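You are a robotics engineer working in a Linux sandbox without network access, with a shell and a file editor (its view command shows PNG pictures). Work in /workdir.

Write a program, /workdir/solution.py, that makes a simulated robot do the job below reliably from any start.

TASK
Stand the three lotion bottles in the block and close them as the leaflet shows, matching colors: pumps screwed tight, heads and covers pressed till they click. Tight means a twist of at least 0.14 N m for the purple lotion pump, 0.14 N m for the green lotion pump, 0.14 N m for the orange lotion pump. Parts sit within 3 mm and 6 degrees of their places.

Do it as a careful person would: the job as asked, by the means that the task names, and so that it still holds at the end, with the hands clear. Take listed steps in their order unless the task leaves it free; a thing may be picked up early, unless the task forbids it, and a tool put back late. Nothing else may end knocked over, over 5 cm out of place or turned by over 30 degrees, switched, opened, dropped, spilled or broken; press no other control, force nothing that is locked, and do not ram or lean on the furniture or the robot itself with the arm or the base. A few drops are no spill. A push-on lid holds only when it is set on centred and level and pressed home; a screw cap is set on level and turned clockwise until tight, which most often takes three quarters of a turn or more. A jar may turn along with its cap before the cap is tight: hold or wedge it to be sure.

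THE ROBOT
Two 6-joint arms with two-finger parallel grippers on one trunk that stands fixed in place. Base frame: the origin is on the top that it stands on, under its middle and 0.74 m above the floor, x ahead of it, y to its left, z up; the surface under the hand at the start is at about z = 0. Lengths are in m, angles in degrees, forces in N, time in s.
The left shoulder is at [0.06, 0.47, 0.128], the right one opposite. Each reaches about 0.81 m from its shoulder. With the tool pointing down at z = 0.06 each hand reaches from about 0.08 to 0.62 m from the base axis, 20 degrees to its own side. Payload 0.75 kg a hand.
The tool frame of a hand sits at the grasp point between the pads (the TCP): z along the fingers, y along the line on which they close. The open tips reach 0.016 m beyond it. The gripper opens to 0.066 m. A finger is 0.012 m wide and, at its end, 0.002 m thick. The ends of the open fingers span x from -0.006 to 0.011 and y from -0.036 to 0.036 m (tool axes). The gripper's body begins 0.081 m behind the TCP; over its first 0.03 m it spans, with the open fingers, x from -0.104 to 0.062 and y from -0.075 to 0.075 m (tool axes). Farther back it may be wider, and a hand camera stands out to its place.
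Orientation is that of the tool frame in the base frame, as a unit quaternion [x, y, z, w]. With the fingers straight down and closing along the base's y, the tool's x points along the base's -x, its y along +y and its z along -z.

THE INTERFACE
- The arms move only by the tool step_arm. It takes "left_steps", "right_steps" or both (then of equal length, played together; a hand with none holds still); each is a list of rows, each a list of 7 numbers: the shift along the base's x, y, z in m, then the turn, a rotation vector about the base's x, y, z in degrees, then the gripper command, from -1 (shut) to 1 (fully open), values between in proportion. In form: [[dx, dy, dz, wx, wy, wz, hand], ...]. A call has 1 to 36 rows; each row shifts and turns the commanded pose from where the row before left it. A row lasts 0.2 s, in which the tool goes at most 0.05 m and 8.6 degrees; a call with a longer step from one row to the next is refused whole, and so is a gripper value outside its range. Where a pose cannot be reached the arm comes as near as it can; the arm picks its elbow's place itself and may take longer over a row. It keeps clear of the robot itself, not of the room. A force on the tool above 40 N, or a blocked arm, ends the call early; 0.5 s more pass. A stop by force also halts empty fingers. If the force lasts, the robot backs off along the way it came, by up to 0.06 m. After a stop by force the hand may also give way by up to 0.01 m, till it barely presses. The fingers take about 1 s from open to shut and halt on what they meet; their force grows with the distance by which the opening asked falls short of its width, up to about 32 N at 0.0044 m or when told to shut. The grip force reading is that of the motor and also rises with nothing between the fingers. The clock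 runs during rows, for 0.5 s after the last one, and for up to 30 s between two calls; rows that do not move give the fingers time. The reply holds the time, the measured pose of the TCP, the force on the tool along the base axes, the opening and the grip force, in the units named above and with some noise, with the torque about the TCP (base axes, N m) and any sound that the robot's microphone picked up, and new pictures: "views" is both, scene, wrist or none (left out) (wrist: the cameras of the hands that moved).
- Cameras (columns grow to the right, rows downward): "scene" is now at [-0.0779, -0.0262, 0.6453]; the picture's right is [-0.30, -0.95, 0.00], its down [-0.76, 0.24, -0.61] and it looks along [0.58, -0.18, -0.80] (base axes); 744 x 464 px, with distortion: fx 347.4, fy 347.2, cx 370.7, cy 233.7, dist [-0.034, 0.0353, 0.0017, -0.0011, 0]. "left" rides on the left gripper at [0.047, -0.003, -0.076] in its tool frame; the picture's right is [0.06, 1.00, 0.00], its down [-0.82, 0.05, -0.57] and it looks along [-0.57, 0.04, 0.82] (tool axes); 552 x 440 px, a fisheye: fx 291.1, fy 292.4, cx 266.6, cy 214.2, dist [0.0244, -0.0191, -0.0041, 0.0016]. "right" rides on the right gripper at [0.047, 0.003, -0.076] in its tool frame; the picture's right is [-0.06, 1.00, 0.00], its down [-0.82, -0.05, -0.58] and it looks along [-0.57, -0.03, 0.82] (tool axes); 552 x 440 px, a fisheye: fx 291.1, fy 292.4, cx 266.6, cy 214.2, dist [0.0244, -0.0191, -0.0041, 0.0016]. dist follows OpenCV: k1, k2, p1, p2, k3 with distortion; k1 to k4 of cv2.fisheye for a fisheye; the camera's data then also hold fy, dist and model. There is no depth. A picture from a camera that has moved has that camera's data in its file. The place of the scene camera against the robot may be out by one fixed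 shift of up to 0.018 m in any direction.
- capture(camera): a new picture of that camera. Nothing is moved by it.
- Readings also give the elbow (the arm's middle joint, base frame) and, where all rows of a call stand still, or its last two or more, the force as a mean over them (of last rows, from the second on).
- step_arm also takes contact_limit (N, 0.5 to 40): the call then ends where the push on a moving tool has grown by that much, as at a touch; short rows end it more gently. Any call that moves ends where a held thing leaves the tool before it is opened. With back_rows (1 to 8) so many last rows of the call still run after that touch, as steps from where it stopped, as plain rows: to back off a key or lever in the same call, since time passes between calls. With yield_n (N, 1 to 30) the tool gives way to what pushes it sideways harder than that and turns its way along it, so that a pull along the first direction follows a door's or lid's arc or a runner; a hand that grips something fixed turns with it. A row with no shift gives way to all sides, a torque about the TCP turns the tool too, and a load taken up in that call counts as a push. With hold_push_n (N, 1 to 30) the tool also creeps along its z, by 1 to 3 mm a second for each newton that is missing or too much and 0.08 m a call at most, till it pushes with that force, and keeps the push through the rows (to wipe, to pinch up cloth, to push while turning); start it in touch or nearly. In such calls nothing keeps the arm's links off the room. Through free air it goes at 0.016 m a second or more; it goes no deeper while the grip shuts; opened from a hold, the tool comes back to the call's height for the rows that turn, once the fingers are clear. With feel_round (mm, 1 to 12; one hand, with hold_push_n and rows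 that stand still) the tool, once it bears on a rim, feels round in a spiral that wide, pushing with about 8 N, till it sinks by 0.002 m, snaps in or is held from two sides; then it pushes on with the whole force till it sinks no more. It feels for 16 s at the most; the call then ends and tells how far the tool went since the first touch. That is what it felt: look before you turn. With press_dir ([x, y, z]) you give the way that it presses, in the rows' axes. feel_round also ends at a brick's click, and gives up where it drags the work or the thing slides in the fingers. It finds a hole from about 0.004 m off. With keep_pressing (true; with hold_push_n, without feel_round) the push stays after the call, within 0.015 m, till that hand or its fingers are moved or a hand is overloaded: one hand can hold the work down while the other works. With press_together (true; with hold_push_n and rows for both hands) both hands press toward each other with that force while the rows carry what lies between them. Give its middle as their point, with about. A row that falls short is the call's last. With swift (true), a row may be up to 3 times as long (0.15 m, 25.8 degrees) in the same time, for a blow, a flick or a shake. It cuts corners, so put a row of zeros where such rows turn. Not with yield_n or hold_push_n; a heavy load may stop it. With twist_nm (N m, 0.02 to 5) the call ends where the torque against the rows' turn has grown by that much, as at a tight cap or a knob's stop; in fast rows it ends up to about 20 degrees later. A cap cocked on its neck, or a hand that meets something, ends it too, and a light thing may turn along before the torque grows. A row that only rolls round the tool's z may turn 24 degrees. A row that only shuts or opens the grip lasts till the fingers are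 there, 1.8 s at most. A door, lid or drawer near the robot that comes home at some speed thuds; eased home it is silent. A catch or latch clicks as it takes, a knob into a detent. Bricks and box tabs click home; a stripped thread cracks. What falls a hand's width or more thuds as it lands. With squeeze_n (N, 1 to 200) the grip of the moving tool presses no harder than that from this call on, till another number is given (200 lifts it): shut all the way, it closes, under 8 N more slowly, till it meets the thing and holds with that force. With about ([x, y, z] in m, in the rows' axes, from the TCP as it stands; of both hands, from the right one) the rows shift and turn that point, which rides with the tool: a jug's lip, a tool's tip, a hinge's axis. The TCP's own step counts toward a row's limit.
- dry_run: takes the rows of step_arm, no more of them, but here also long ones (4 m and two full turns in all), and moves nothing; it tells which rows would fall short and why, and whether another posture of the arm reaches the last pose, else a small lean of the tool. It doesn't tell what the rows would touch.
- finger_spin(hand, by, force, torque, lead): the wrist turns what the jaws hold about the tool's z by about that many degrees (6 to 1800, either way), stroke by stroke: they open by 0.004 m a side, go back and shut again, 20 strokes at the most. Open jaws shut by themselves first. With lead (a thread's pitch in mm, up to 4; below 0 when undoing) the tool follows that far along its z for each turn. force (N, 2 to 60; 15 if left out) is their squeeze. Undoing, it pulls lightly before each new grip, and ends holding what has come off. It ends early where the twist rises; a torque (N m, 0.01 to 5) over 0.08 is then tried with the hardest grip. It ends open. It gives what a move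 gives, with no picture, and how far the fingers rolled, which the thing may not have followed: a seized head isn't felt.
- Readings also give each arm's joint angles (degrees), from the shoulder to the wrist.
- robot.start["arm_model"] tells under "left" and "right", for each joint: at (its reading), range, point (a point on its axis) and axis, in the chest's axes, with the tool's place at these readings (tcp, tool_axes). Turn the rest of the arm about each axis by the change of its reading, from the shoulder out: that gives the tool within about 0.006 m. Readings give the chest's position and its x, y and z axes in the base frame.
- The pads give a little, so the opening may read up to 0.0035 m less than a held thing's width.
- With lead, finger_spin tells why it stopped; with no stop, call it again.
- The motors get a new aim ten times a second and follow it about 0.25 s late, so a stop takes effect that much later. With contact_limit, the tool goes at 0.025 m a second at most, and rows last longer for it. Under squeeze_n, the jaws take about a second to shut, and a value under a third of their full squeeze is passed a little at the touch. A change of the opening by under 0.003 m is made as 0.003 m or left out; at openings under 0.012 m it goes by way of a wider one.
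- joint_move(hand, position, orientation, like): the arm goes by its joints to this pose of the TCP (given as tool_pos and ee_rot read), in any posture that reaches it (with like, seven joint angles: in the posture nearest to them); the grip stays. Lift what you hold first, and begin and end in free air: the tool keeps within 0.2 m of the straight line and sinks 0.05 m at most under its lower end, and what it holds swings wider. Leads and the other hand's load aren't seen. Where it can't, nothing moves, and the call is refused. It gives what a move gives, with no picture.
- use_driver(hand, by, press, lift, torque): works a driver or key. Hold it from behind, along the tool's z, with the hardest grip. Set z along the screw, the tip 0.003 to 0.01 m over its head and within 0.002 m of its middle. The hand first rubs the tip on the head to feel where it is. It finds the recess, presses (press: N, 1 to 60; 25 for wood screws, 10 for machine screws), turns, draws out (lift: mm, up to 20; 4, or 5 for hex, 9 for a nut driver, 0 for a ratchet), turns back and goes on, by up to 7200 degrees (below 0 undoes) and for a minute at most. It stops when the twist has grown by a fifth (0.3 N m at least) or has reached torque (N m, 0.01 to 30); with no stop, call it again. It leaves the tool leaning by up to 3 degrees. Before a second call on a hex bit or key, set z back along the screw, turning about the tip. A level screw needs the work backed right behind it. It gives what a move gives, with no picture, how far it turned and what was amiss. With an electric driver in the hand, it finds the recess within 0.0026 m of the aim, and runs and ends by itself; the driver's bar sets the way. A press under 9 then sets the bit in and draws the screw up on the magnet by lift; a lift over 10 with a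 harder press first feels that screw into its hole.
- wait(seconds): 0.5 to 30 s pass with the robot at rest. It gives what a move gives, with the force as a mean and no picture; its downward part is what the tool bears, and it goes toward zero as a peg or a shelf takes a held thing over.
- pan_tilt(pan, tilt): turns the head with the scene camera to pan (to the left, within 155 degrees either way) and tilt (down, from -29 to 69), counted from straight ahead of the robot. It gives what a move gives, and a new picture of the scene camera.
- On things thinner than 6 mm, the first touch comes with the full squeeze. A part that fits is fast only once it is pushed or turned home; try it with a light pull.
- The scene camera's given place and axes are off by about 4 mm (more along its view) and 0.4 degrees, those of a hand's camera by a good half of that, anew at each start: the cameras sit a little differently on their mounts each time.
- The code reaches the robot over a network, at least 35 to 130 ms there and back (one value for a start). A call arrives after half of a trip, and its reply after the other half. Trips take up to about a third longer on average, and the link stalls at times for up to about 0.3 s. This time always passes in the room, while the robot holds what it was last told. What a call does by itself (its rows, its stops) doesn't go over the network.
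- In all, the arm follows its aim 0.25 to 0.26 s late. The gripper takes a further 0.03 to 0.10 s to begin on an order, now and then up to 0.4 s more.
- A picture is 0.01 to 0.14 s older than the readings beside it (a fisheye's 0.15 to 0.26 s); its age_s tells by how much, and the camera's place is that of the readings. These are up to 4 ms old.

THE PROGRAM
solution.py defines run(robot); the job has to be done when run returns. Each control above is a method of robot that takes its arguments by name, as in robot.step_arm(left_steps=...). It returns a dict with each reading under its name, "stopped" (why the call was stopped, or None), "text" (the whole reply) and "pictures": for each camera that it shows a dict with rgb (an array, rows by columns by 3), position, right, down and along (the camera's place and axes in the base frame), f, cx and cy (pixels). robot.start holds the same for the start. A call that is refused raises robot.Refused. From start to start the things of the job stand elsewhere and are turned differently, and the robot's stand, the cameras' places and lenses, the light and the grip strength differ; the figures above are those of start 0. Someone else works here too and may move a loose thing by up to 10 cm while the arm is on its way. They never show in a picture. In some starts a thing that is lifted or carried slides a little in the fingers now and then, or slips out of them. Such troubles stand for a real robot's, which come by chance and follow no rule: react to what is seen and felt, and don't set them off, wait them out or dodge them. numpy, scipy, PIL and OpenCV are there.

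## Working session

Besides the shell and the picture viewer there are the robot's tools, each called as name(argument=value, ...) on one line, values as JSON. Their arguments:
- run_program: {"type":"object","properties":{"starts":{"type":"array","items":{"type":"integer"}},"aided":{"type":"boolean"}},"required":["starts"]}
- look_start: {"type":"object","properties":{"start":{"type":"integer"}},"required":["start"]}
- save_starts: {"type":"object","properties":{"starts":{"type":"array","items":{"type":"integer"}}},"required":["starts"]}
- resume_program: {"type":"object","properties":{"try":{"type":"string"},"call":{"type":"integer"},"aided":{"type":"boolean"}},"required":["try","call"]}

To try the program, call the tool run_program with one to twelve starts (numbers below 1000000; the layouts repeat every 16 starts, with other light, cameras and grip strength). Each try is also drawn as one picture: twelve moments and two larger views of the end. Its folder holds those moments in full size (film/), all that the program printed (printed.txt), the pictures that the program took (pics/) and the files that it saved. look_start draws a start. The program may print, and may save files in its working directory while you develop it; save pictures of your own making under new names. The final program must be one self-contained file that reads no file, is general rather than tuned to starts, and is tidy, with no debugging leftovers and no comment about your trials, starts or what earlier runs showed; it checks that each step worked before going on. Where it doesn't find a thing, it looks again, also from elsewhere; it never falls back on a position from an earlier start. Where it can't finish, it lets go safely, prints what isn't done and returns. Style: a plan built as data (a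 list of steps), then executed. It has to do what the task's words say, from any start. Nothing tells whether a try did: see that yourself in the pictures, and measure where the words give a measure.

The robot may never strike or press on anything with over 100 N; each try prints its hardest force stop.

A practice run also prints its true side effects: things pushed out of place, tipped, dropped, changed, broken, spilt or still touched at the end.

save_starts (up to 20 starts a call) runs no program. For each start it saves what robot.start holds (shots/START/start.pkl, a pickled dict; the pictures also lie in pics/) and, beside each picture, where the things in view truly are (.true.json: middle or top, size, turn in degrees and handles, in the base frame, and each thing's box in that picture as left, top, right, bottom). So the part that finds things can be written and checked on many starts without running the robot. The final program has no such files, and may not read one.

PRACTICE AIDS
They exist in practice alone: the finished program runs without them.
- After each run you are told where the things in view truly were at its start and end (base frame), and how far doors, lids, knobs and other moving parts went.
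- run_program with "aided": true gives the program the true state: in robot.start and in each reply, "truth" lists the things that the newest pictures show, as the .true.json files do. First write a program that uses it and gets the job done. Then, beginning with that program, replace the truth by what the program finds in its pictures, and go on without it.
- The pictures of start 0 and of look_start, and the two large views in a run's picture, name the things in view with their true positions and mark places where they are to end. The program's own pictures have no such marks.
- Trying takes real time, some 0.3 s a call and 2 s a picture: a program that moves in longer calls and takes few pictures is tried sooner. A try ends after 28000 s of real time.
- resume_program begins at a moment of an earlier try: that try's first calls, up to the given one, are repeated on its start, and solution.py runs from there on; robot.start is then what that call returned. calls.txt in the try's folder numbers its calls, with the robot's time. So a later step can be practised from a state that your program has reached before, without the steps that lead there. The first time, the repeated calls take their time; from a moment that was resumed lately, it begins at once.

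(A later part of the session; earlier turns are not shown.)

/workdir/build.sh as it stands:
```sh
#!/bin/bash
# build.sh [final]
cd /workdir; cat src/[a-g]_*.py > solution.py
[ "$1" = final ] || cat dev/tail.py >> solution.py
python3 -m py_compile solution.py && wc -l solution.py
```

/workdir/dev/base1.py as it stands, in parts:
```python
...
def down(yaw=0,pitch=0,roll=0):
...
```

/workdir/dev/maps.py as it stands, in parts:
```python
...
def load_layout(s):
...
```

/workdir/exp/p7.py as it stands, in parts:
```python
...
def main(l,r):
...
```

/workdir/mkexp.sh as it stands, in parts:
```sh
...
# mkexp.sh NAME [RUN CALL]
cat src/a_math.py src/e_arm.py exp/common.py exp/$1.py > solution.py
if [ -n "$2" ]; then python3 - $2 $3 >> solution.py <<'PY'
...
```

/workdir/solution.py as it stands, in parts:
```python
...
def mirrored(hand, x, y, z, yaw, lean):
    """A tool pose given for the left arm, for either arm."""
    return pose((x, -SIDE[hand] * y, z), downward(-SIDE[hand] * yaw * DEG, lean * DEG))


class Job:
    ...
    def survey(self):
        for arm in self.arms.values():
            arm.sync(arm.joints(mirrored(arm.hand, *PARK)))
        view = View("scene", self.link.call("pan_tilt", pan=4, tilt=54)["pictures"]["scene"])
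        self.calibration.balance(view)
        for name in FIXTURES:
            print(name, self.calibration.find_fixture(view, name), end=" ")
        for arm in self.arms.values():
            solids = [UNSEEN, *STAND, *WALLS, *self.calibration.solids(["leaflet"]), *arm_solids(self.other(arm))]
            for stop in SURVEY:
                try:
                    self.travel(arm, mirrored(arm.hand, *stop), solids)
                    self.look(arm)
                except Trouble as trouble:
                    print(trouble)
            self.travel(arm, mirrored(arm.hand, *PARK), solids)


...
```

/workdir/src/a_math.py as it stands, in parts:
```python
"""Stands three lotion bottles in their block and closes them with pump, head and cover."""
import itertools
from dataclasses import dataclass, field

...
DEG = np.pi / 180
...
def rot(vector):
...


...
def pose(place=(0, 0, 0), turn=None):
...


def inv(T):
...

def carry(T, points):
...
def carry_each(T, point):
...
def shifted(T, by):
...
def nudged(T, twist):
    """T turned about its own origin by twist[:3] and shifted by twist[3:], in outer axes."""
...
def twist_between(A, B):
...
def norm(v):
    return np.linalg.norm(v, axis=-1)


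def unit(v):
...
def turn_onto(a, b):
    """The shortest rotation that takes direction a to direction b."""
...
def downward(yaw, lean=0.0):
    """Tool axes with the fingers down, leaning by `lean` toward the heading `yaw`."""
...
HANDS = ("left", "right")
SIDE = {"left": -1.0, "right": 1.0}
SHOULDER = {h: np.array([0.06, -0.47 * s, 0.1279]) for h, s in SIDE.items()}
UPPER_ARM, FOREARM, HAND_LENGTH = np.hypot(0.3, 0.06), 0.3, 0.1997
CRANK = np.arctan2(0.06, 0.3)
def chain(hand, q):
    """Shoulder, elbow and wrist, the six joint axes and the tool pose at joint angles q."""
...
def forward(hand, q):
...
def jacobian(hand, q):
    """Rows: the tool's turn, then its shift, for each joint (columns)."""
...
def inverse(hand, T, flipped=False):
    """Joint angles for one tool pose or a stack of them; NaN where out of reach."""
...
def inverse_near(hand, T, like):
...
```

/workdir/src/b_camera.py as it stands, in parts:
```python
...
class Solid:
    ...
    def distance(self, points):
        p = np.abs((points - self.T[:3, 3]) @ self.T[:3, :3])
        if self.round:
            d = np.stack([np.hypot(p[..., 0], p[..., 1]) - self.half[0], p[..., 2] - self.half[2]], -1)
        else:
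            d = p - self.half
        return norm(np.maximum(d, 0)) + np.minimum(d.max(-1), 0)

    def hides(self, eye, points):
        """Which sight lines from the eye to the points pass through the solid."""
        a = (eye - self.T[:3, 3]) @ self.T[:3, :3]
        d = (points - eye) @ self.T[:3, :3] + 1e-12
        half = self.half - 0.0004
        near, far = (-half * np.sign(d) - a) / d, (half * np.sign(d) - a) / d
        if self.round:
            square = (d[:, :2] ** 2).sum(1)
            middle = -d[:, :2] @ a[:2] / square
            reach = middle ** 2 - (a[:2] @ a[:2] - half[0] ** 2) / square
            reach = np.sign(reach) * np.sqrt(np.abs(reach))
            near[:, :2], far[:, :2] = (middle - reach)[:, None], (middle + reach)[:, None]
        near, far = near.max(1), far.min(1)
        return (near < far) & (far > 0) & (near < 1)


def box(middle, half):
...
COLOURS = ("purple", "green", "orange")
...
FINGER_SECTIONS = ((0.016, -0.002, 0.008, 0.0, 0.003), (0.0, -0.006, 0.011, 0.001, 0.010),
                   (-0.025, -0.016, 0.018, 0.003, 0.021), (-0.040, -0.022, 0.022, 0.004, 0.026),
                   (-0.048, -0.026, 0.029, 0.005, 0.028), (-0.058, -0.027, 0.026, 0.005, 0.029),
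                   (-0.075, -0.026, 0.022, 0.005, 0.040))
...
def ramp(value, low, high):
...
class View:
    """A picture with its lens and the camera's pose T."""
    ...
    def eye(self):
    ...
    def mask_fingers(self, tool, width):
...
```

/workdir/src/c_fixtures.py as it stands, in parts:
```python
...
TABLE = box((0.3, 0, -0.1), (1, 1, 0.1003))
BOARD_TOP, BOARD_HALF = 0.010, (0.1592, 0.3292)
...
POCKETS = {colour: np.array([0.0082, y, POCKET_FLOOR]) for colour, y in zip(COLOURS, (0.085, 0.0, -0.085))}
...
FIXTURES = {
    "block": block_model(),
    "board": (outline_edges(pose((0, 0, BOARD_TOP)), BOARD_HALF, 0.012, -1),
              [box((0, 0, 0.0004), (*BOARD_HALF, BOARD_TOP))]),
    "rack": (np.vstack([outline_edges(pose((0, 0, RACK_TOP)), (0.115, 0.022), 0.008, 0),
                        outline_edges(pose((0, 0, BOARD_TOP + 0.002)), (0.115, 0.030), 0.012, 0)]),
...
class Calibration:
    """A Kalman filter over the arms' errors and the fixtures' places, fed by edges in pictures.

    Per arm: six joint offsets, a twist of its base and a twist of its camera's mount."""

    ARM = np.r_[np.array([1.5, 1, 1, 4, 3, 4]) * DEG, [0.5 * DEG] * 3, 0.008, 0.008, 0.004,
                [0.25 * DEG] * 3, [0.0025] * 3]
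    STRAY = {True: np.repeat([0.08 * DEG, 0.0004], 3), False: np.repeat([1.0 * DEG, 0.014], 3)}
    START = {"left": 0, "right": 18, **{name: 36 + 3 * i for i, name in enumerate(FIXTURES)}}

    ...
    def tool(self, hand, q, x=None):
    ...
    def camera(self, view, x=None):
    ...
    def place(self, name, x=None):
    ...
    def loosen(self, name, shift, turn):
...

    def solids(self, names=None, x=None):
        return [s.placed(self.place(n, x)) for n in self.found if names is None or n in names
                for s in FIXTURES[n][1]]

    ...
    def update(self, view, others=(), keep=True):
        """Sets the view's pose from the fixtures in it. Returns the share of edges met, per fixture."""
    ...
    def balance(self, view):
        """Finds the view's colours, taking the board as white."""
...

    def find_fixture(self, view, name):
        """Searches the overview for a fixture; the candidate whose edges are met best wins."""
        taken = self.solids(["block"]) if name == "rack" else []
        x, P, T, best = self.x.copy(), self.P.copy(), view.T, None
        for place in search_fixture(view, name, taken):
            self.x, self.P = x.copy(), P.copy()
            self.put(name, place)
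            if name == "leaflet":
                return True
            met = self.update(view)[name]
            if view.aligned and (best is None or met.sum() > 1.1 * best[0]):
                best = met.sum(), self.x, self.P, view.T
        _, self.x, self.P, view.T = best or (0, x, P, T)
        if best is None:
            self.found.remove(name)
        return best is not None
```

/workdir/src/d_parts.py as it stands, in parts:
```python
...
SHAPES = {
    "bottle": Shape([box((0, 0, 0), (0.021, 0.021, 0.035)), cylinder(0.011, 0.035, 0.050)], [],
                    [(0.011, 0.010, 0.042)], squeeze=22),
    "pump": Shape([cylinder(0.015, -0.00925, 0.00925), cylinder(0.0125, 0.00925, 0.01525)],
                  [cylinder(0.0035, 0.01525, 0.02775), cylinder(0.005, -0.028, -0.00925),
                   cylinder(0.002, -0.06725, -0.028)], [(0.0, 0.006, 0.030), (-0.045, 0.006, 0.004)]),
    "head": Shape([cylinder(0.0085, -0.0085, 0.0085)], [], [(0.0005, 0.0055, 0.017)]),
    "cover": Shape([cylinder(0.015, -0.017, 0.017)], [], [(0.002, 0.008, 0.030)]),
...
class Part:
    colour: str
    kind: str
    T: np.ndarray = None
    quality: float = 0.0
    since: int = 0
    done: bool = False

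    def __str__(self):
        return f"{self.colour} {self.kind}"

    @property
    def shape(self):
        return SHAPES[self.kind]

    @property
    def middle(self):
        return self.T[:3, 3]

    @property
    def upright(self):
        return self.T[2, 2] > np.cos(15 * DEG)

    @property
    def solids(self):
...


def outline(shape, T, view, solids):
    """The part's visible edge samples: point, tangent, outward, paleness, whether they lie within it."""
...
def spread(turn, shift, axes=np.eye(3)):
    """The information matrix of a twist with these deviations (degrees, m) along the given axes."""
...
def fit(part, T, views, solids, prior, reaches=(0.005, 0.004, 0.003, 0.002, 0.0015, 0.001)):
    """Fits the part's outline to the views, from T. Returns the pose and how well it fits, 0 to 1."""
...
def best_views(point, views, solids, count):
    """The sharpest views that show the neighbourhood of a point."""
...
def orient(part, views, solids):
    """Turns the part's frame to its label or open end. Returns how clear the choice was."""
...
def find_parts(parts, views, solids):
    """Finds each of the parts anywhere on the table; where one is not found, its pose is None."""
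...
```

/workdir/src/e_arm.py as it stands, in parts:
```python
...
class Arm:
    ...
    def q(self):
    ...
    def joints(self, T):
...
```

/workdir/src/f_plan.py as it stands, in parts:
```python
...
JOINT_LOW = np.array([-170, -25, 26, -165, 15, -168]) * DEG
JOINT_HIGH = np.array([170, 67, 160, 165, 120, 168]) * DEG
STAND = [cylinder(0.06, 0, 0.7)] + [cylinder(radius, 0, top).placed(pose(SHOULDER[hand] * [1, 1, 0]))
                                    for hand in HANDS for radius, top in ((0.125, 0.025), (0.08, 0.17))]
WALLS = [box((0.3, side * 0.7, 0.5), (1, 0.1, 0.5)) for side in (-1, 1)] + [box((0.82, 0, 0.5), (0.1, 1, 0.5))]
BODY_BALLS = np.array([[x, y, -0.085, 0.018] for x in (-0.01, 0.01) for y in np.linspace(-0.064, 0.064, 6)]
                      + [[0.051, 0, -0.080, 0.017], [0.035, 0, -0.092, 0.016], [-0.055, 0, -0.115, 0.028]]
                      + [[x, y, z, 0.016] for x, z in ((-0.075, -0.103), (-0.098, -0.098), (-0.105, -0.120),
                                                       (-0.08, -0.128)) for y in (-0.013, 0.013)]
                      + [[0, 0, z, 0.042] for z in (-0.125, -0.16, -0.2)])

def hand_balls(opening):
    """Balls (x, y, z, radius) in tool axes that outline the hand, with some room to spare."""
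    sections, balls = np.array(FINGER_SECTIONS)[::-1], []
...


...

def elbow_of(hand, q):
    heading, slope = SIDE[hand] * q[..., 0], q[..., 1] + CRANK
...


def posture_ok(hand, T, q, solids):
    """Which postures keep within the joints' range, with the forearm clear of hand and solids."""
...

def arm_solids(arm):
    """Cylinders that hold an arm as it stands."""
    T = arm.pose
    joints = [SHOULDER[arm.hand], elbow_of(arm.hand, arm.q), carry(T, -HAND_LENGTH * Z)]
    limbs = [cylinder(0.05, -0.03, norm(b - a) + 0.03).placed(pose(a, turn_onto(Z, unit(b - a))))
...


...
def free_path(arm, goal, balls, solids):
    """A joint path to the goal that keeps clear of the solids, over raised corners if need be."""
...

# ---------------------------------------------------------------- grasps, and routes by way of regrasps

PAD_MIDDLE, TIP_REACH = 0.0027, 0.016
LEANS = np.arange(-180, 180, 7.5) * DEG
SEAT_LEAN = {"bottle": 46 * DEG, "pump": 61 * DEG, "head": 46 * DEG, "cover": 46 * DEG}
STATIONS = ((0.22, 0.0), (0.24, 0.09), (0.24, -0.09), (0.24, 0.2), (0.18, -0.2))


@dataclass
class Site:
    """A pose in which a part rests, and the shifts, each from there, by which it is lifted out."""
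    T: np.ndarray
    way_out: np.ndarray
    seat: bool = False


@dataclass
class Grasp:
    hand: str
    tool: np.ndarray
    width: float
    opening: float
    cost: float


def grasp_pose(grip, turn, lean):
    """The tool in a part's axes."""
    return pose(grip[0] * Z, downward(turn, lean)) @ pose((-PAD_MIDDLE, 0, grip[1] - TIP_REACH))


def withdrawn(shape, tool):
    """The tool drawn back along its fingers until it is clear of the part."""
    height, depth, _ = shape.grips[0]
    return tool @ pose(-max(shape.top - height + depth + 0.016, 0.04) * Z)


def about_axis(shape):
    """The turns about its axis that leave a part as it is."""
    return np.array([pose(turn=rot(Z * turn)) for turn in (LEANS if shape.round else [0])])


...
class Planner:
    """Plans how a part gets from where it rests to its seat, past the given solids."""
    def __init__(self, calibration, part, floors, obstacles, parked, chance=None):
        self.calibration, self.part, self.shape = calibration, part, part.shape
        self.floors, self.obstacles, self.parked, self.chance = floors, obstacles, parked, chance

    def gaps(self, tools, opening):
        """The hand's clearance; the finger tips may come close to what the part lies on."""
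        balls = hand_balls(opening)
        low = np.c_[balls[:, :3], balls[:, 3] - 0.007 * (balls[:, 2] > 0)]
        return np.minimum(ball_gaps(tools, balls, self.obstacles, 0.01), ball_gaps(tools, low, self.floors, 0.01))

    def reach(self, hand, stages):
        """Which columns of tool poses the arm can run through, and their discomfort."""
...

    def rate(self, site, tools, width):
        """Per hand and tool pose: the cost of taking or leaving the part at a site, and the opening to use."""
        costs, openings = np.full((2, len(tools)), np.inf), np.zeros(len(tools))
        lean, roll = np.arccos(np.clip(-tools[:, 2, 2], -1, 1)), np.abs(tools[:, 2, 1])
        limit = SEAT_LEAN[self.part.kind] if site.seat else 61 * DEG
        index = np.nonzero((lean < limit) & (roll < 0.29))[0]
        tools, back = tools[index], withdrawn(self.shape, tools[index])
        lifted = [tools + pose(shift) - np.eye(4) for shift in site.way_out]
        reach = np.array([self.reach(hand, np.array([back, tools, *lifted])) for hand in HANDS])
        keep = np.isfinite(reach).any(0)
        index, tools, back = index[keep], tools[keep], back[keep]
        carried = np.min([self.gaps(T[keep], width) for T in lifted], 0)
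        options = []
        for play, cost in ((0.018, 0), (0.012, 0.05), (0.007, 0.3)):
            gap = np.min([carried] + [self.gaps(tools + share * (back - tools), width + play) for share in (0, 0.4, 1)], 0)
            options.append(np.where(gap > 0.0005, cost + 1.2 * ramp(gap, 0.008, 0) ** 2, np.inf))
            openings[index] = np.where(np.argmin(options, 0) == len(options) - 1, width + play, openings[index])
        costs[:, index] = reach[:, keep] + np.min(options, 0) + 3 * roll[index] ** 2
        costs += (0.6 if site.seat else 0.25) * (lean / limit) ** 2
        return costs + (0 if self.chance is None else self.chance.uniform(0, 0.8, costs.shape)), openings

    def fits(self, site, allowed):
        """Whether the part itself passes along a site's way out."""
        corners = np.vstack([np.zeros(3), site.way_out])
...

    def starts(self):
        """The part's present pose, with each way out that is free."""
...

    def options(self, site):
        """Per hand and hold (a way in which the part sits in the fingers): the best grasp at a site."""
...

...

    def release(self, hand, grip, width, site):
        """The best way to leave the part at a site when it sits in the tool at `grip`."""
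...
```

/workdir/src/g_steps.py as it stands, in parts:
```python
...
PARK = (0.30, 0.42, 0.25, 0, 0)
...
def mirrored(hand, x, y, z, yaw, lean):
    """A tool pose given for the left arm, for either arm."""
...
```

View /workdir/tmp/m1.png

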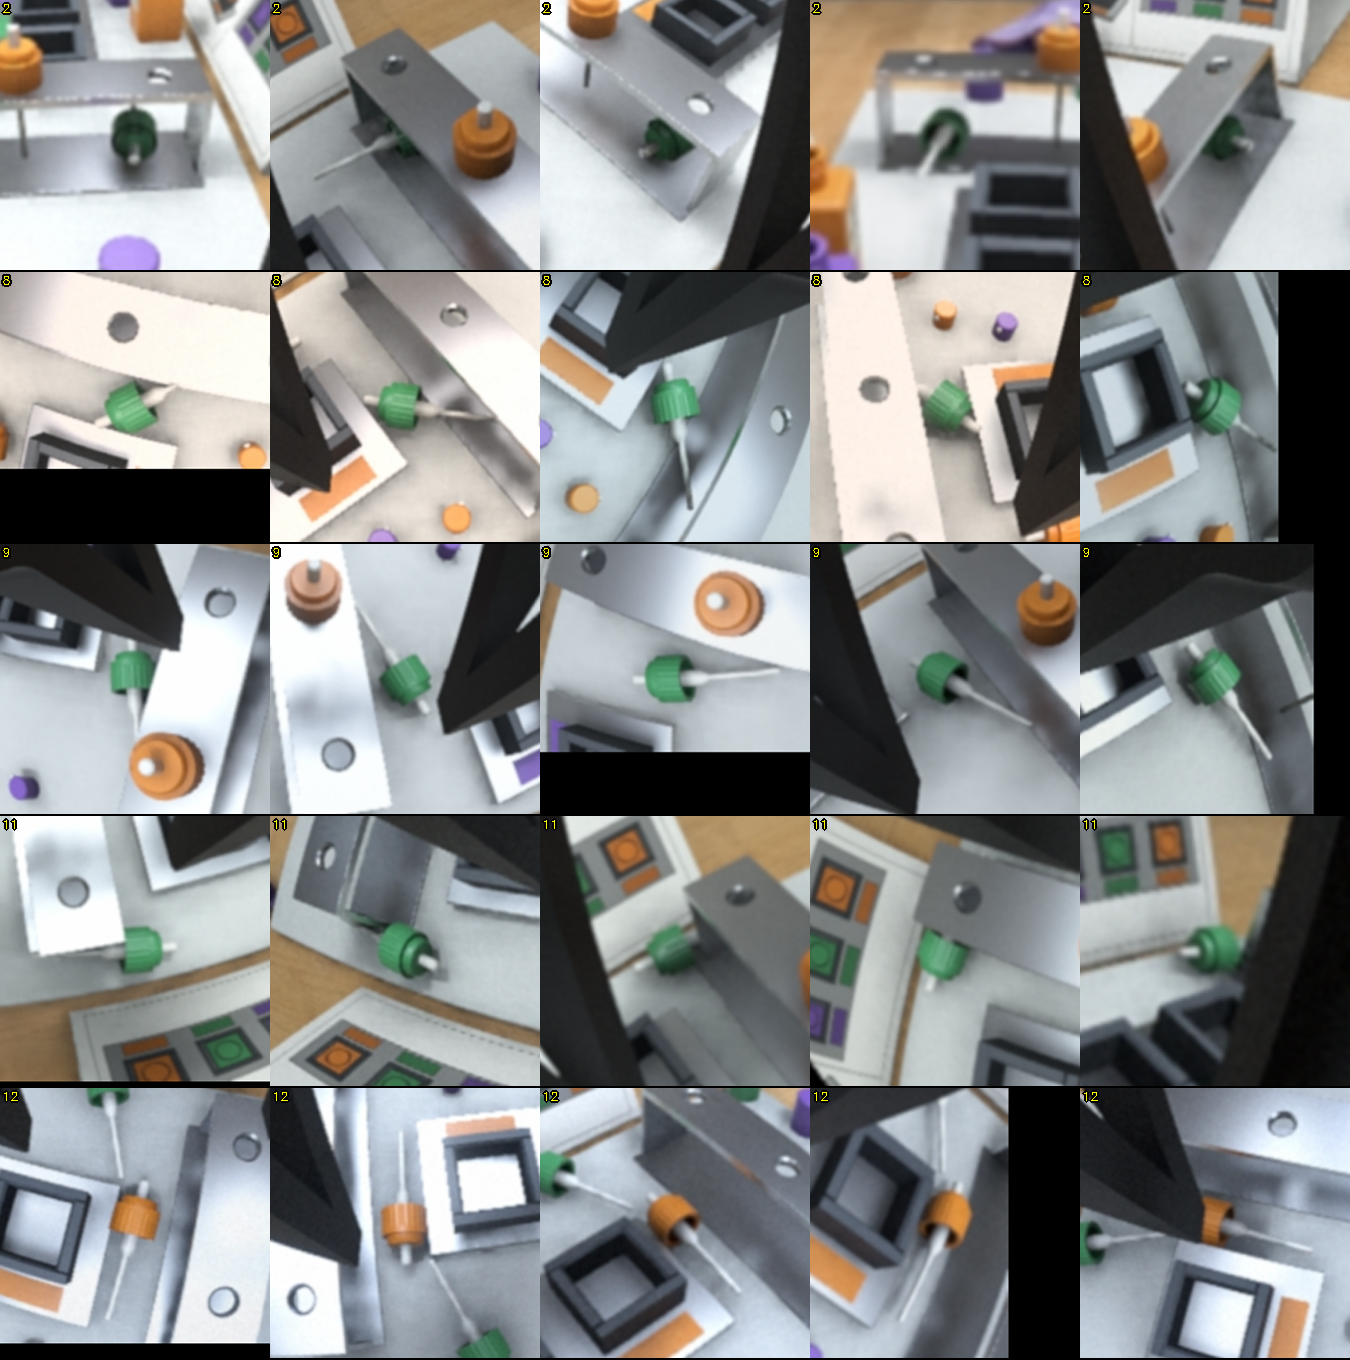

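```bash
cd /workdir && python3 - <<'EOF'
p='src/d_parts.py'; s=open(p).read()
s=s.replace('[(0.0, 0.006, 0.030), (-0.045, 0.006, 0.004)])','''
                  [(0.0, 0.006, 0.030), (0.0235, 0.007, 0.007), (-0.021, 0.007, 0.010), (-0.04, 0.007, 0.004),
                   (-0.058, 0.007, 0.004)])''').replace('-0.028)], \n','-0.028)],\n')
open(p,'w').write(s)
p='src/f_plan.py'; s=open(p).read()
old=s[s.index('def hand_balls'):s.index('def elbow_of')]
new='''@functools.cache
def hand_balls(opening):
    """Balls (x, y, z, radius) in tool axes that outline the hand, with some room to spare."""
    sections, balls = np.array(FINGER_SECTIONS)[::-1], []
    for side, z in itertools.product((-1, 1), np.r_[0.016, 0.012, 0.007, np.arange(0, -0.07, -0.008)]):
        x0, x1, y0, y1 = (np.interp(z, sections[:, 0], column) for column in sections[:, 1:].T)
        spare = np.interp(z, [-0.04, 0.012], [0.002, 0.0003])
        balls += [[x, side * (opening / 2 + y), z, spare] for x in np.linspace(x0, x1, 3) for y in (y0, y1)]
    return np.vstack([balls, BODY_BALLS])


def ball_gaps(T, balls, solids, enough=0.03):
    """For each pose in the stack T: the least gap between the balls, carried by it, and the solids."""
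    gaps = np.full(len(T), enough)
    if len(T) == 0:
        return gaps
    groups = np.pad(balls, ((0, -len(balls) % 12), (0, 0)), "edge").reshape(-1, 12, 4)
    middles, turns = groups[..., :3].mean(1), T[:, :3, :3].transpose(0, 2, 1)
    radii = (norm(groups[..., :3] - middles[:, None]) + groups[..., 3]).max(1) + enough
    middles = middles @ turns + T[:, None, :3, 3]
    low, high = middles.min(0) - radii[:, None], middles.max(0) + radii[:, None]
    for solid in solids:
        extent = np.abs(solid.T[:3, :3]) @ solid.half
        near = np.nonzero(((low < solid.T[:3, 3] + extent) & (high > solid.T[:3, 3] - extent)).all(1))[0]
        if len(near):
            i, k = np.nonzero(solid.distance(middles[:, near]) < radii[near])
            points = groups[near[k], :, :3] @ turns[i] + T[i, None, :3, 3]
            np.minimum.at(gaps, i, (solid.distance(points) - groups[near[k], :, 3]).min(1))
    return gaps


'''
s=s.replace(old,new)
old=s[s.index('    def rate(self'):s.index('    def fits(self')]
new='''    def rate(self, site, tools, width):
        """Per hand and tool pose: the cost of taking or leaving the part at a site, and the opening to use."""
        lean, roll = np.arccos(np.clip(-tools[:, 2, 2], -1, 1)), np.abs(tools[:, 2, 1])
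        limit = SEAT_LEAN[self.part.kind] if site.seat else 61 * DEG
        index = np.nonzero((lean < limit) & (roll < 0.51))[0]
        stages = np.array([withdrawn(self.shape, tools), tools, *(tools + pose(s) - np.eye(4) for s in site.way_out)])
        costs = np.full((2, len(tools)), np.inf)
        costs[:, index] = [self.reach(hand, stages[:, index]) for hand in HANDS]
        index = index[np.isfinite(costs[:, index]).any(0)]
        carried = self.gaps(stages[1:, index], width)
        crowding, openings = np.full(len(tools), np.inf), np.zeros(len(tools))
        for play, extra in ((0.018, 0), (0.012, 0.05), (0.007, 0.3)):
            open_ones = (crowding[index] > extra + 0.05) & (carried > 0)
            index, carried = index[open_ones], carried[open_ones]
            back, at = stages[:2, index]
            gap = np.minimum(carried, self.gaps(np.array([at, 0.4 * back + 0.6 * at, back]), width + play))
            cost = np.where(gap > 0, extra + 1.2 * ramp(gap, 0.009, 0) ** 2, np.inf)
            openings[index[cost < crowding[index]]] = width + play
            crowding[index] = np.minimum(crowding[index], cost)
        costs += crowding + 2 * roll ** 2 + (0.6 if site.seat else 0.25) * (lean / limit) ** 2
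        return costs + (0 if self.chance is None else self.chance.uniform(0, 0.8, costs.shape)), openings

'''
s=s.replace(old,new)
old=s[s.index('    def gaps(self'):s.index('    def reach(self')]
new='''    def gaps(self, stages, opening):
        """The hand's clearance along each column of poses; its tips may come close to the floor."""
        balls, tools = hand_balls(round(opening, 4)), stages.reshape(-1, 4, 4)
        low = np.c_[balls[:, :3], balls[:, 3] - 0.007 * (balls[:, 2] > 0)]
        gaps = np.minimum(ball_gaps(tools, balls, self.obstacles, 0.009), ball_gaps(tools, low, self.floors, 0.009))
        return gaps.reshape(stages.shape[:2]).min(0)

'''
s=s.replace(old,new)
old=s[s.index('    def options(self'):s.index('    def release(self')]
new='''    def options(self, site, wanted):
        """Per hand and wanted hold: the best grasp at a site."""
        costs, grasps = np.full((2, len(self.holds)), np.inf), {}
        for width in set(self.widths[wanted]):
            index = np.nonzero(wanted & (self.widths == width))[0]
            tools = site.T @ about_axis(self.shape)[::2 if abs(site.T[2, 2]) > 0.95 else 1] @ self.holds[index, None]
            rated, openings = self.rate(site, tools.reshape(-1, 4, 4), width)
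            rated, openings = rated.reshape(2, *tools.shape[:2]), openings.reshape(tools.shape[:2])
            costs[:, index] = rated.min(2) + 0.3 * ~self.main[index]
            for h, i in np.argwhere(np.isfinite(costs[:, index])):
                j = rated[h, i].argmin()
                grasps[h * len(self.holds) + index[i]] = Grasp(HANDS[h], tools[i, j], width, openings[i, j], rated[h, i, j])
        return costs.ravel(), grasps

    def route(self, seat, direct=True, indirect=True):
        """The cheapest route's cost and its first leg: the site to leave, the grasp, the site to go to."""
        sites = [seat] + self.starts()
        count, best = len(sites), (np.inf, None)
        options = [self.options(site, self.main | (site is not seat and abs(site.T[2, 2]) < 0.7)) for site in sites]
        usable = np.isfinite([costs for costs, _ in options[1:]]).reshape(-1, len(self.holds)).any(0)
        for stations in [False] * direct + [True] * indirect:
            if usable.any() and best[0] > 2.2:
                sites += self.stations() if stations else []
                options += [self.options(site, self.main | usable) for site in sites[len(options):]]
                costs = np.array([costs for costs, _ in options])
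                legs = np.array([1 + (row + costs).min(1) for row in costs])
                legs[:, 1:count], legs[1:count, 0] = np.inf, legs[1:count, 0] if direct else np.inf
                rest = np.r_[0, np.full(len(sites) - 1, np.inf)]
                for _ in range(3):
                    rest[count:] = np.minimum(rest, (legs + rest).min(1))[count:]
                totals = legs[1:count] + rest
                a, b = np.unravel_index(totals.argmin(), totals.shape)
                grasp = options[1 + a][1].get((costs[1 + a] + costs[b]).argmin())
                best = totals[a, b], (sites[1 + a], grasp, sites[b])
        return best

'''
s=s.replace(old,new)
s=s.replace('''        self.floors, self.obstacles, self.parked, self.chance = floors, obstacles, parked, chance
''','''        self.floors, self.obstacles, self.parked, self.chance = floors, obstacles, parked, chance
        faces = [0] if self.shape.round else np.arange(4) * np.pi / 2
        holds = list(itertools.product(self.shape.grips, faces, LEANS))  # the ways it can sit in the fingers
        self.holds = np.array([grasp_pose(*hold) for hold in holds])
        self.widths = np.array([grip[2] for grip, _, _ in holds])
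        self.main = self.widths == self.widths[0]
''')
open(p,'w').write(s)
p='src/a_math.py'; s=open(p).read()
s=s.replace('import itertools','import functools\nimport itertools').replace('dataclass, field','dataclass')
s=s.replace('''    return np.linalg.norm(v, axis=-1)''','''    return np.sqrt(np.einsum("...i,...i", v, v))''')
open(p,'w').write(s)
p='src/b_camera.py'; s=open(p).read()
old=s[s.index('        p = np.abs((points - self.T'):s.index('    def hides')]
new='''        p = np.abs((points - self.T[:3, 3]) @ self.T[:3, :3])
        if self.round:
            d = [norm(p[..., :2]) - self.half[0], p[..., 2] - self.half[2]]
        else:
            d = [p[..., i] - self.half[i] for i in range(3)]
        return np.sqrt(sum(np.maximum(x, 0) ** 2 for x in d)) + np.minimum(functools.reduce(np.maximum, d), 0)

'''
s=s.replace(old,new)
open(p,'w').write(s)
EOF
cat > dev/t25.py <<'EOF'
from maps import *
SEATZ={'bottle':.035,'pump':.035+.04955,'head':.035+.0445+.03175,'cover':.035+.0445+.02625}
OUT={'bottle':.036,'pump':.08,'head':.02,'cover':.04}
def park_solids(cal,hand):
    class A: pass
    a=A(); a.hand=hand; a.pose=mirrored(hand,*PARK); a.q=cal.joints(hand,a.pose); return arm_solids(a)
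L=lambda T:int(np.sign(-T[2,0])*np.arccos(min(1,-T[2,2]))/DEG)
def sim(s):
    cal,parts=load_layout(s); parked={'left':park_solids(cal,'right'),'right':park_solids(cal,'left')}; out=[]; t0=time.time()
    def plan(p,**kw):
        ob=cal.solids(['block','rack','leaflet'])+STAND+WALLS+[x for q in parts if q is not p for x in q.solids]
        pl=Planner(cal,p,[TABLE]+cal.solids(['board']),ob,parked)
        seat=Site(cal.place('block')@pose(POCKETS[p.colour]+SEATZ[p.kind]*Z),np.array([OUT[p.kind]*Z]),True)
        return pl,seat,pl.route(seat,**kw)
    def leg_text(pl,leg):
        a,g,b=leg; rel=pl.release(g.hand,inv(g.tool)@a.T,g.width,b)
        return f" {g.hand[0]}{'T%d'%(carry(inv(a.T),g.tool[:3,3])[2]*1e3) if g.width<.012 else ''}{'S' if len(a.way_out)>1 else ''}({L(g.tool)}|{g.cost:.1f}>{L(rel.tool)}|{rel.cost:.1f})",rel
    if EARLY:
      for p in parts:
        if p.kind=='pump' and p.colour!='purple':
            pl,seat,(c,leg)=plan(p); out.append(f'{p.colour[0]}p early {c:.1f}'+(leg_text(pl,leg)[0] if np.isfinite(c) else ''))
    for kind in list(SHAPES)[:2 if EARLY else 4]:
        todo=[p for p in parts if p.kind==kind]
        while todo:
            i=int(np.argmin([plan(p,indirect=False)[2][0] for p in todo])) if len(todo)>1 else 0; p=todo.pop(i); pl,seat,(c,leg)=plan(p); txt=f'{p.colour[0]}{kind[0]} {c:.1f}'
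            for k in range(5):
                if not np.isfinite(c): txt+=' FAIL'; break
                a,g,b=leg; t,rel=leg_text(pl,leg); txt+=t
                p.T=rel.tool@inv(g.tool)@a.T
                if b.seat: break
                pl,seat,(c,leg)=plan(p)
            p.T=seat.T if kind!='pump' else shifted(seat.T,-.005*Z)
            if not EARLY or kind=='pump' and p.colour!='purple': out.append(txt)
    print(s,'%.0fs'%(time.time()-t0),' ; '.join(out),flush=True)
EARLY=int(os.environ.get('EARLY',0))
if __name__=='__main__':
    for s in map(int,sys.argv[1:]): sim(s)
EOF
cd dev && export EARLY=1 OMP_NUM_THREADS=1 OPENBLAS_NUM_THREADS=1 && (python3 t25.py 2 8 12 > ../tmp/o1 2>&1 & python3 t25.py 9 11 > ../tmp/o2 2>&1; wait); cat ../tmp/o1 ../tmp/o2
```

```text
2 8s gp early 3.3 rT-59S(10|0.1>7|0.0) ; op early 1.7 r(7|0.7>7|0.0) ; op 2.1 r(7|0.7>7|0.5) ; gp 4.4 lT-62S(49|0.7>45|0.2) l(52|0.3>-37|0.7)
8 20s gp early 4.5 lT-15(-36|1.3>-22|0.0) ; op early 3.1 lT-55(-2|0.0>0|0.0) ; gp inf FAIL ; op 3.6 rT21(12|0.1>7|0.0) r(-45|0.2>45|0.8)
12 23s gp early 2.6 r(6|0.0>7|0.0) ; op early 4.0 rT-37(-7|0.9>0|0.0) ; gp 3.0 r(6|0.0>7|0.0) l(37|0.1>-52|0.9) ; op 4.5 rT21(17|1.0>7|0.0) l(-45|0.2>45|0.7)
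9 10s gp early 3.3 rT26(-7|0.2>0|0.0) ; op early 2.2 l(30|1.0>30|0.1) ; op 2.6 l(30|1.0>30|0.5) ; gp 4.2 l(22|1.2>0|0.0) l(52|0.3>-37|0.7)
11 5s gp early 1.9 l(45|0.5>-44|0.4) ; op early 1.8 r(14|0.8>15|0.0) ; op 2.3 r(14|0.8>15|0.4) ; gp 3.8 rT25(7|0.3>7|0.0) r(-44|0.2>44|0.8)
```

```bash
cd /workdir && cp -r src /workdir/tmp/src_v1 && cat > src/e_arm.py <<'EOF'


# ---------------------------------------------------------------- driving an arm

FULL_OPENING = 0.066
FRICTION = DEG * np.array([0.12, 0.95, 0.37, 0.05, 0.27, 0.05])


class Trouble(Exception):
    """A step did not go as planned; the robot looks again and plans anew."""


class Link:
    """Calls the robot and keeps its newest readings."""

    def __init__(self, robot):
        self.robot, self.state, self.snaps = robot, dict(robot.start), 0

    def call(self, name, **arguments):
        try:
            reply = getattr(self.robot, name)(**arguments)
        except self.robot.Refused as refusal:
            raise Trouble(f"{name} was refused: {refusal}") from None
        self.state.update(reply)
        self.snaps += "snap" in str(reply.get("heard"))
        return reply


def sag(hand, q):
    """By how much each soft joint's command has to lead it to bear the arm's weight."""
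    _, axes, T = chain(hand, q)
    upper, fore = np.sin(q[1] + CRANK), np.sin(q[1] + q[2])
    wrist = axes @ np.cross(Z, T[:3, 2]) * [0, 0, 0, -0.7, -0.5, 0]
    return DEG * (wrist + [0, -0.24 - 1.55 * upper - 0.24 * fore, -0.2 + 0.1 * upper - 0.2 * fore, 0, 0, 0])


class Arm:
    """One arm, moved in true (calibrated) coordinates. Its commands lead the joints by sag and friction."""

    def __init__(self, link, hand, calibration):
        self.link, self.hand, self.calibration = link, hand, calibration
        self.opening, self.lead = FULL_OPENING, np.zeros(6)

    def reading(self, name):
        return np.array(self.link.state[f"{self.hand}_{name}"], float)

    @property
    def q(self):
        coarse = self.reading("joint angles")[[0, 1, 3, 4, 5, 6]] * DEG
        T = pose(self.reading("tool_pos"), Rotation.from_quat(self.reading("ee_rot")).as_matrix())
        fine = inverse_near(self.hand, T, coarse)
        return fine if np.abs(fine - coarse).max() < 2 * DEG else coarse

    @property
    def pose(self):
        return self.calibration.tool(self.hand, self.q)

    @property
    def width(self):
        return float(self.reading("gripper_width"))

    def joints(self, T):
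        return self.calibration.joints(self.hand, T)

    def send(self, targets=(), still=2, may_stop=False, **options):
        """Plays pairs of joint angles and friction leads as rows. Returns the last reply."""
        grip = float(np.clip(2 * self.opening / FULL_OPENING - 1, -1, 1))
        commands = [forward(self.hand, q + sag(self.hand, q) + lead) for q, lead in [(self.q, self.lead), *targets]]
        rows = []
        for step in map(twist_between, commands, commands[1:]):
            n = int(max(norm(step[3:]) / 0.049, norm(step[:3]) / (8.4 * DEG))) + 1
            rows += [[*step[3:] / n, *step[:3] / n / DEG, grip]] * n
        rows += [[0, 0, 0, 0, 0, 0, grip]] * still
        for batch in np.array_split(rows, (len(rows) + 35) // 36):
            reply = self.link.call("step_arm", **{f"{self.hand}_steps": batch.tolist()}, **options)
            if reply["stopped"]:
                self.lead = np.clip(-sag(self.hand, self.q), -FRICTION, FRICTION)
                if not may_stop:
                    raise Trouble(f"the {self.hand} arm was stopped: {reply['stopped']}")
                return reply
        self.lead = targets[-1][1] if targets else self.lead
        return reply

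    def follow(self, path, **options):
        """Runs through a list of joint angles."""
        targets, lead = [], self.lead
        for q, step in zip(path, np.diff(path, axis=0, prepend=[self.q])):
            lead = np.where(np.abs(step) > 0.02 * DEG, np.sign(step) * FRICTION, lead)
            targets.append((q, lead))
        return self.send(targets, **options)

    def trace(self, poses, **options):
        """Runs through a stack of tool poses."""
        path = self.joints(np.array(poses))
        if not np.isfinite(path).all() or np.abs(np.diff(path, axis=0, prepend=[self.q])).max() > 45 * DEG:
            raise Trouble("a pose is out of reach")
        return self.follow(path, **options)

    def move(self, T, pace=0.008, **options):
        """Goes straight to T, by `pace` in each row."""
        start = self.pose
        step = twist_between(start, T)
        n = int(max(norm(step[3:]), norm(step[:3]) / 8) / pace) + 1
        return self.trace([nudged(start, step * k / n) for k in range(1, n + 1)], **options)

    def settle(self, T, across=0.0008, along=0.0015, rounds=4):
        """Corrects the command, joint by joint, until the tool rests at T."""
        goal = self.joints(T)
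        for _ in range(rounds if np.isfinite(goal).all() else 0):
            q, miss = self.q, twist_between(self.pose, T)
            if norm(miss[3:5]) < across and abs(miss[5]) < along and norm(miss[:3]) < 1.2 * DEG:
                break
            error = goal - q
            effect = jacobian(self.hand, q) * error
            share = np.max([norm(effect[3:5].T) / across, np.abs(effect[5]) / along, np.abs(error) / DEG], 0)
            way = np.where(share > 0.4, np.sign(error), 0)
            step = 0.9 * np.abs(way) * error
            self.send([(q + step, self.lead + 0.85 * np.abs(way) * (way * FRICTION - self.lead))])
            moved = np.abs(self.q - q) > 0.06 * DEG
            self.lead = np.where(moved, np.sign(self.q - q) * FRICTION, np.clip(self.lead + step, -FRICTION, FRICTION))
        if norm(twist_between(self.pose, T)[3:]) > 0.005:
            raise Trouble("the hand could not be brought into place")

    def set_jaws(self, opening, **options):
        self.opening = opening
        return self.send(still=3, **options)

    def push(self, force, rows=10, **options):
        """Creeps straight down until it presses with the force."""
        return self.send(still=rows, may_stop=True, hold_push_n=force, press_dir=[0, 0, -1], **options)
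EOF
python3 - <<'EOF'
p='src/f_plan.py'; s=open(p).read()
s=s[:s.index('# ---------------------------------------------------------------- grasps, and routes')]
s+='''# ---------------------------------------------------------------- grasps, and routes by way of regrasps

PAD_MIDDLE, TIP_REACH = 0.0027, 0.016
CAMERA, SIGHT = np.array([0.047, 0, -0.076]), unit(np.array([-0.57, 0, 0.82]))
ANGLES = np.arange(-180, 180, 7.5) * DEG
STATIONS = ((0.22, 0.0), (0.24, 0.09), (0.24, -0.09), (0.24, 0.2), (0.18, -0.2))


@dataclass
class Site:
    """A pose in which a part rests, and the shifts, each from there, by which it is lifted out."""
    T: np.ndarray
    way_out: np.ndarray
    lean: float = 61 * DEG
    seat: bool = False


@dataclass
class Grasp:
    hand: str
    tool: np.ndarray
    width: float
    opening: float
    cost: float


def grasp_pose(grip, turn, lean):
    """The tool in a part's axes."""
    return pose(grip[0] * Z, downward(turn, lean)) @ pose((-PAD_MIDDLE, 0, grip[1] - TIP_REACH))


@functools.cache
def holds_of(kind):
    """The ways in which a part can sit in the fingers: the tool in the part's axes, and the width."""
    shape, tools, widths = SHAPES[kind], [], []
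    for grip in shape.grips:
        poses = np.array([grasp_pose(grip, turn, lean) for turn in ANGLES[::48 if shape.round else 12] for lean in ANGLES])
        tools += list(poses[ball_gaps(poses, hand_balls(grip[2] + 0.002), shape.solids) > 0])
        widths += [grip[2]] * (len(tools) - len(widths))
    return np.array(tools), np.array(widths)


def withdrawn(shape, tool, share=1.0):
    """The tool drawn back along its fingers until it is clear of the part."""
    height, depth, _ = shape.grips[0]
    return tool @ pose(-share * max(shape.top - height + depth + 0.016, 0.04) * Z)


def about_axis(shape):
    """The turns about its axis that leave a part as it is."""
    return np.array([pose(turn=rot(Z * turn)) for turn in (ANGLES if shape.round else [0])])


def discomfort(q):
    """A cost for postures near the joints' limits or the end of the arm's reach."""
    margin = np.minimum(q - JOINT_LOW, JOINT_HIGH - q)
    return 0.3 * (ramp(margin, 14 * DEG, 0) ** 2).sum(1) + 0.04 * q[:, 3] ** 2 + 0.01 * q[:, 5] ** 2


class Planner:
    """Plans the hands' poses for one part among the other solids; `chance` varies its choices."""

    def __init__(self, calibration, part, obstacles, parked, chance=None):
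        self.calibration, self.part, self.shape = calibration, part, part.shape
        self.obstacles, self.parked, self.chance = obstacles, parked, chance
        self.board = calibration.solids(["board"])[0]
        self.solids = [TABLE, self.board, *obstacles]
        self.holds, self.widths = holds_of(part.kind)
        self.main = self.widths == self.widths[0]

    def gaps(self, stages, opening):
        """The hand's clearance along each column of poses; that of its tips counts threefold."""
        balls, tools = hand_balls(round(opening, 4)), stages.reshape(-1, 4, 4)
        tips, rest = balls[balls[:, 2] >= 0], balls[balls[:, 2] < 0]
        gaps = np.minimum(3 * ball_gaps(tools, tips, self.solids, 0.003), ball_gaps(tools, rest, self.solids, 0.009))
        return gaps.reshape(stages.shape[:2]).min(0)

    def reach(self, hand, stages):
        """The discomfort of running through each column of tool poses; infinite where the arm cannot."""
        ok, cost, last = np.ones(stages.shape[1], bool), np.zeros(stages.shape[1]), None
        for tools in stages:
            q = self.calibration.joints(hand, tools)
            ok[ok] = posture_ok(hand, tools[ok], q[ok], self.obstacles + self.parked[hand])
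            ok &= last is None or np.abs(q - last).max(1) < 50 * DEG
            cost, last = np.fmax(cost, discomfort(q)), q
        return np.where(ok, cost, np.inf)

    def rate(self, site, tools, width):
        """Per hand and tool pose: the cost of taking or leaving the part at a site, and the opening to use."""
        lean, roll = np.arccos(np.clip(-tools[:, 2, 2], -1, 1)), np.abs(tools[:, 2, 1])
        index = np.nonzero((lean < site.lean) & (roll < 0.51))[0]
        stages = np.array([withdrawn(self.shape, tools), tools, *(tools + pose(s) - np.eye(4) for s in site.way_out)])
        costs = np.full((2, len(tools)), np.inf)
        costs[:, index] = [self.reach(hand, stages[:, index]) for hand in HANDS]
        index = index[np.isfinite(costs[:, index]).any(0)]
        carried = self.gaps(stages[1:, index], width)
        crowding, openings = np.full(len(tools), np.inf), np.zeros(len(tools))
        for play, extra in ((0.018, 0), (0.012, 0.05), (0.007, 0.3)):
            undecided = (crowding[index] > extra + 0.05) & (carried > -0.002)
            index, carried = index[undecided], carried[undecided]
            back, at = stages[:2, index]
            gap = np.minimum(carried, self.gaps(np.array([at, 0.4 * back + 0.6 * at, back]), width + play))
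            cost = np.where(gap > -0.002, extra + 1.2 * (1 - gap / 0.009) ** 2, np.inf)
            openings[index[cost < crowding[index]]] = width + play
            crowding[index] = np.minimum(crowding[index], cost)
        costs += crowding + 2 * roll ** 2 + (0.6 if site.seat else 0.25) * (lean / site.lean) ** 2
        return costs + (0 if self.chance is None else self.chance.uniform(0, 0.8, costs.shape)), openings

    def choose(self, site, tools, width, hands=HANDS):
        """The best of the tool poses at a site."""
        costs, openings = self.rate(site, tools, width)
        costs[[hand not in hands for hand in HANDS]] = np.inf
        h, i = np.unravel_index(costs.argmin(), costs.shape)
        return Grasp(HANDS[h], tools[i], width, openings[i], costs[h, i])

    def release(self, hold, site):
        """The best way to leave the held part at a site."""
        return self.choose(site, site.T @ about_axis(self.shape) @ inv(hold.grip), hold.width, [hold.arm.hand])

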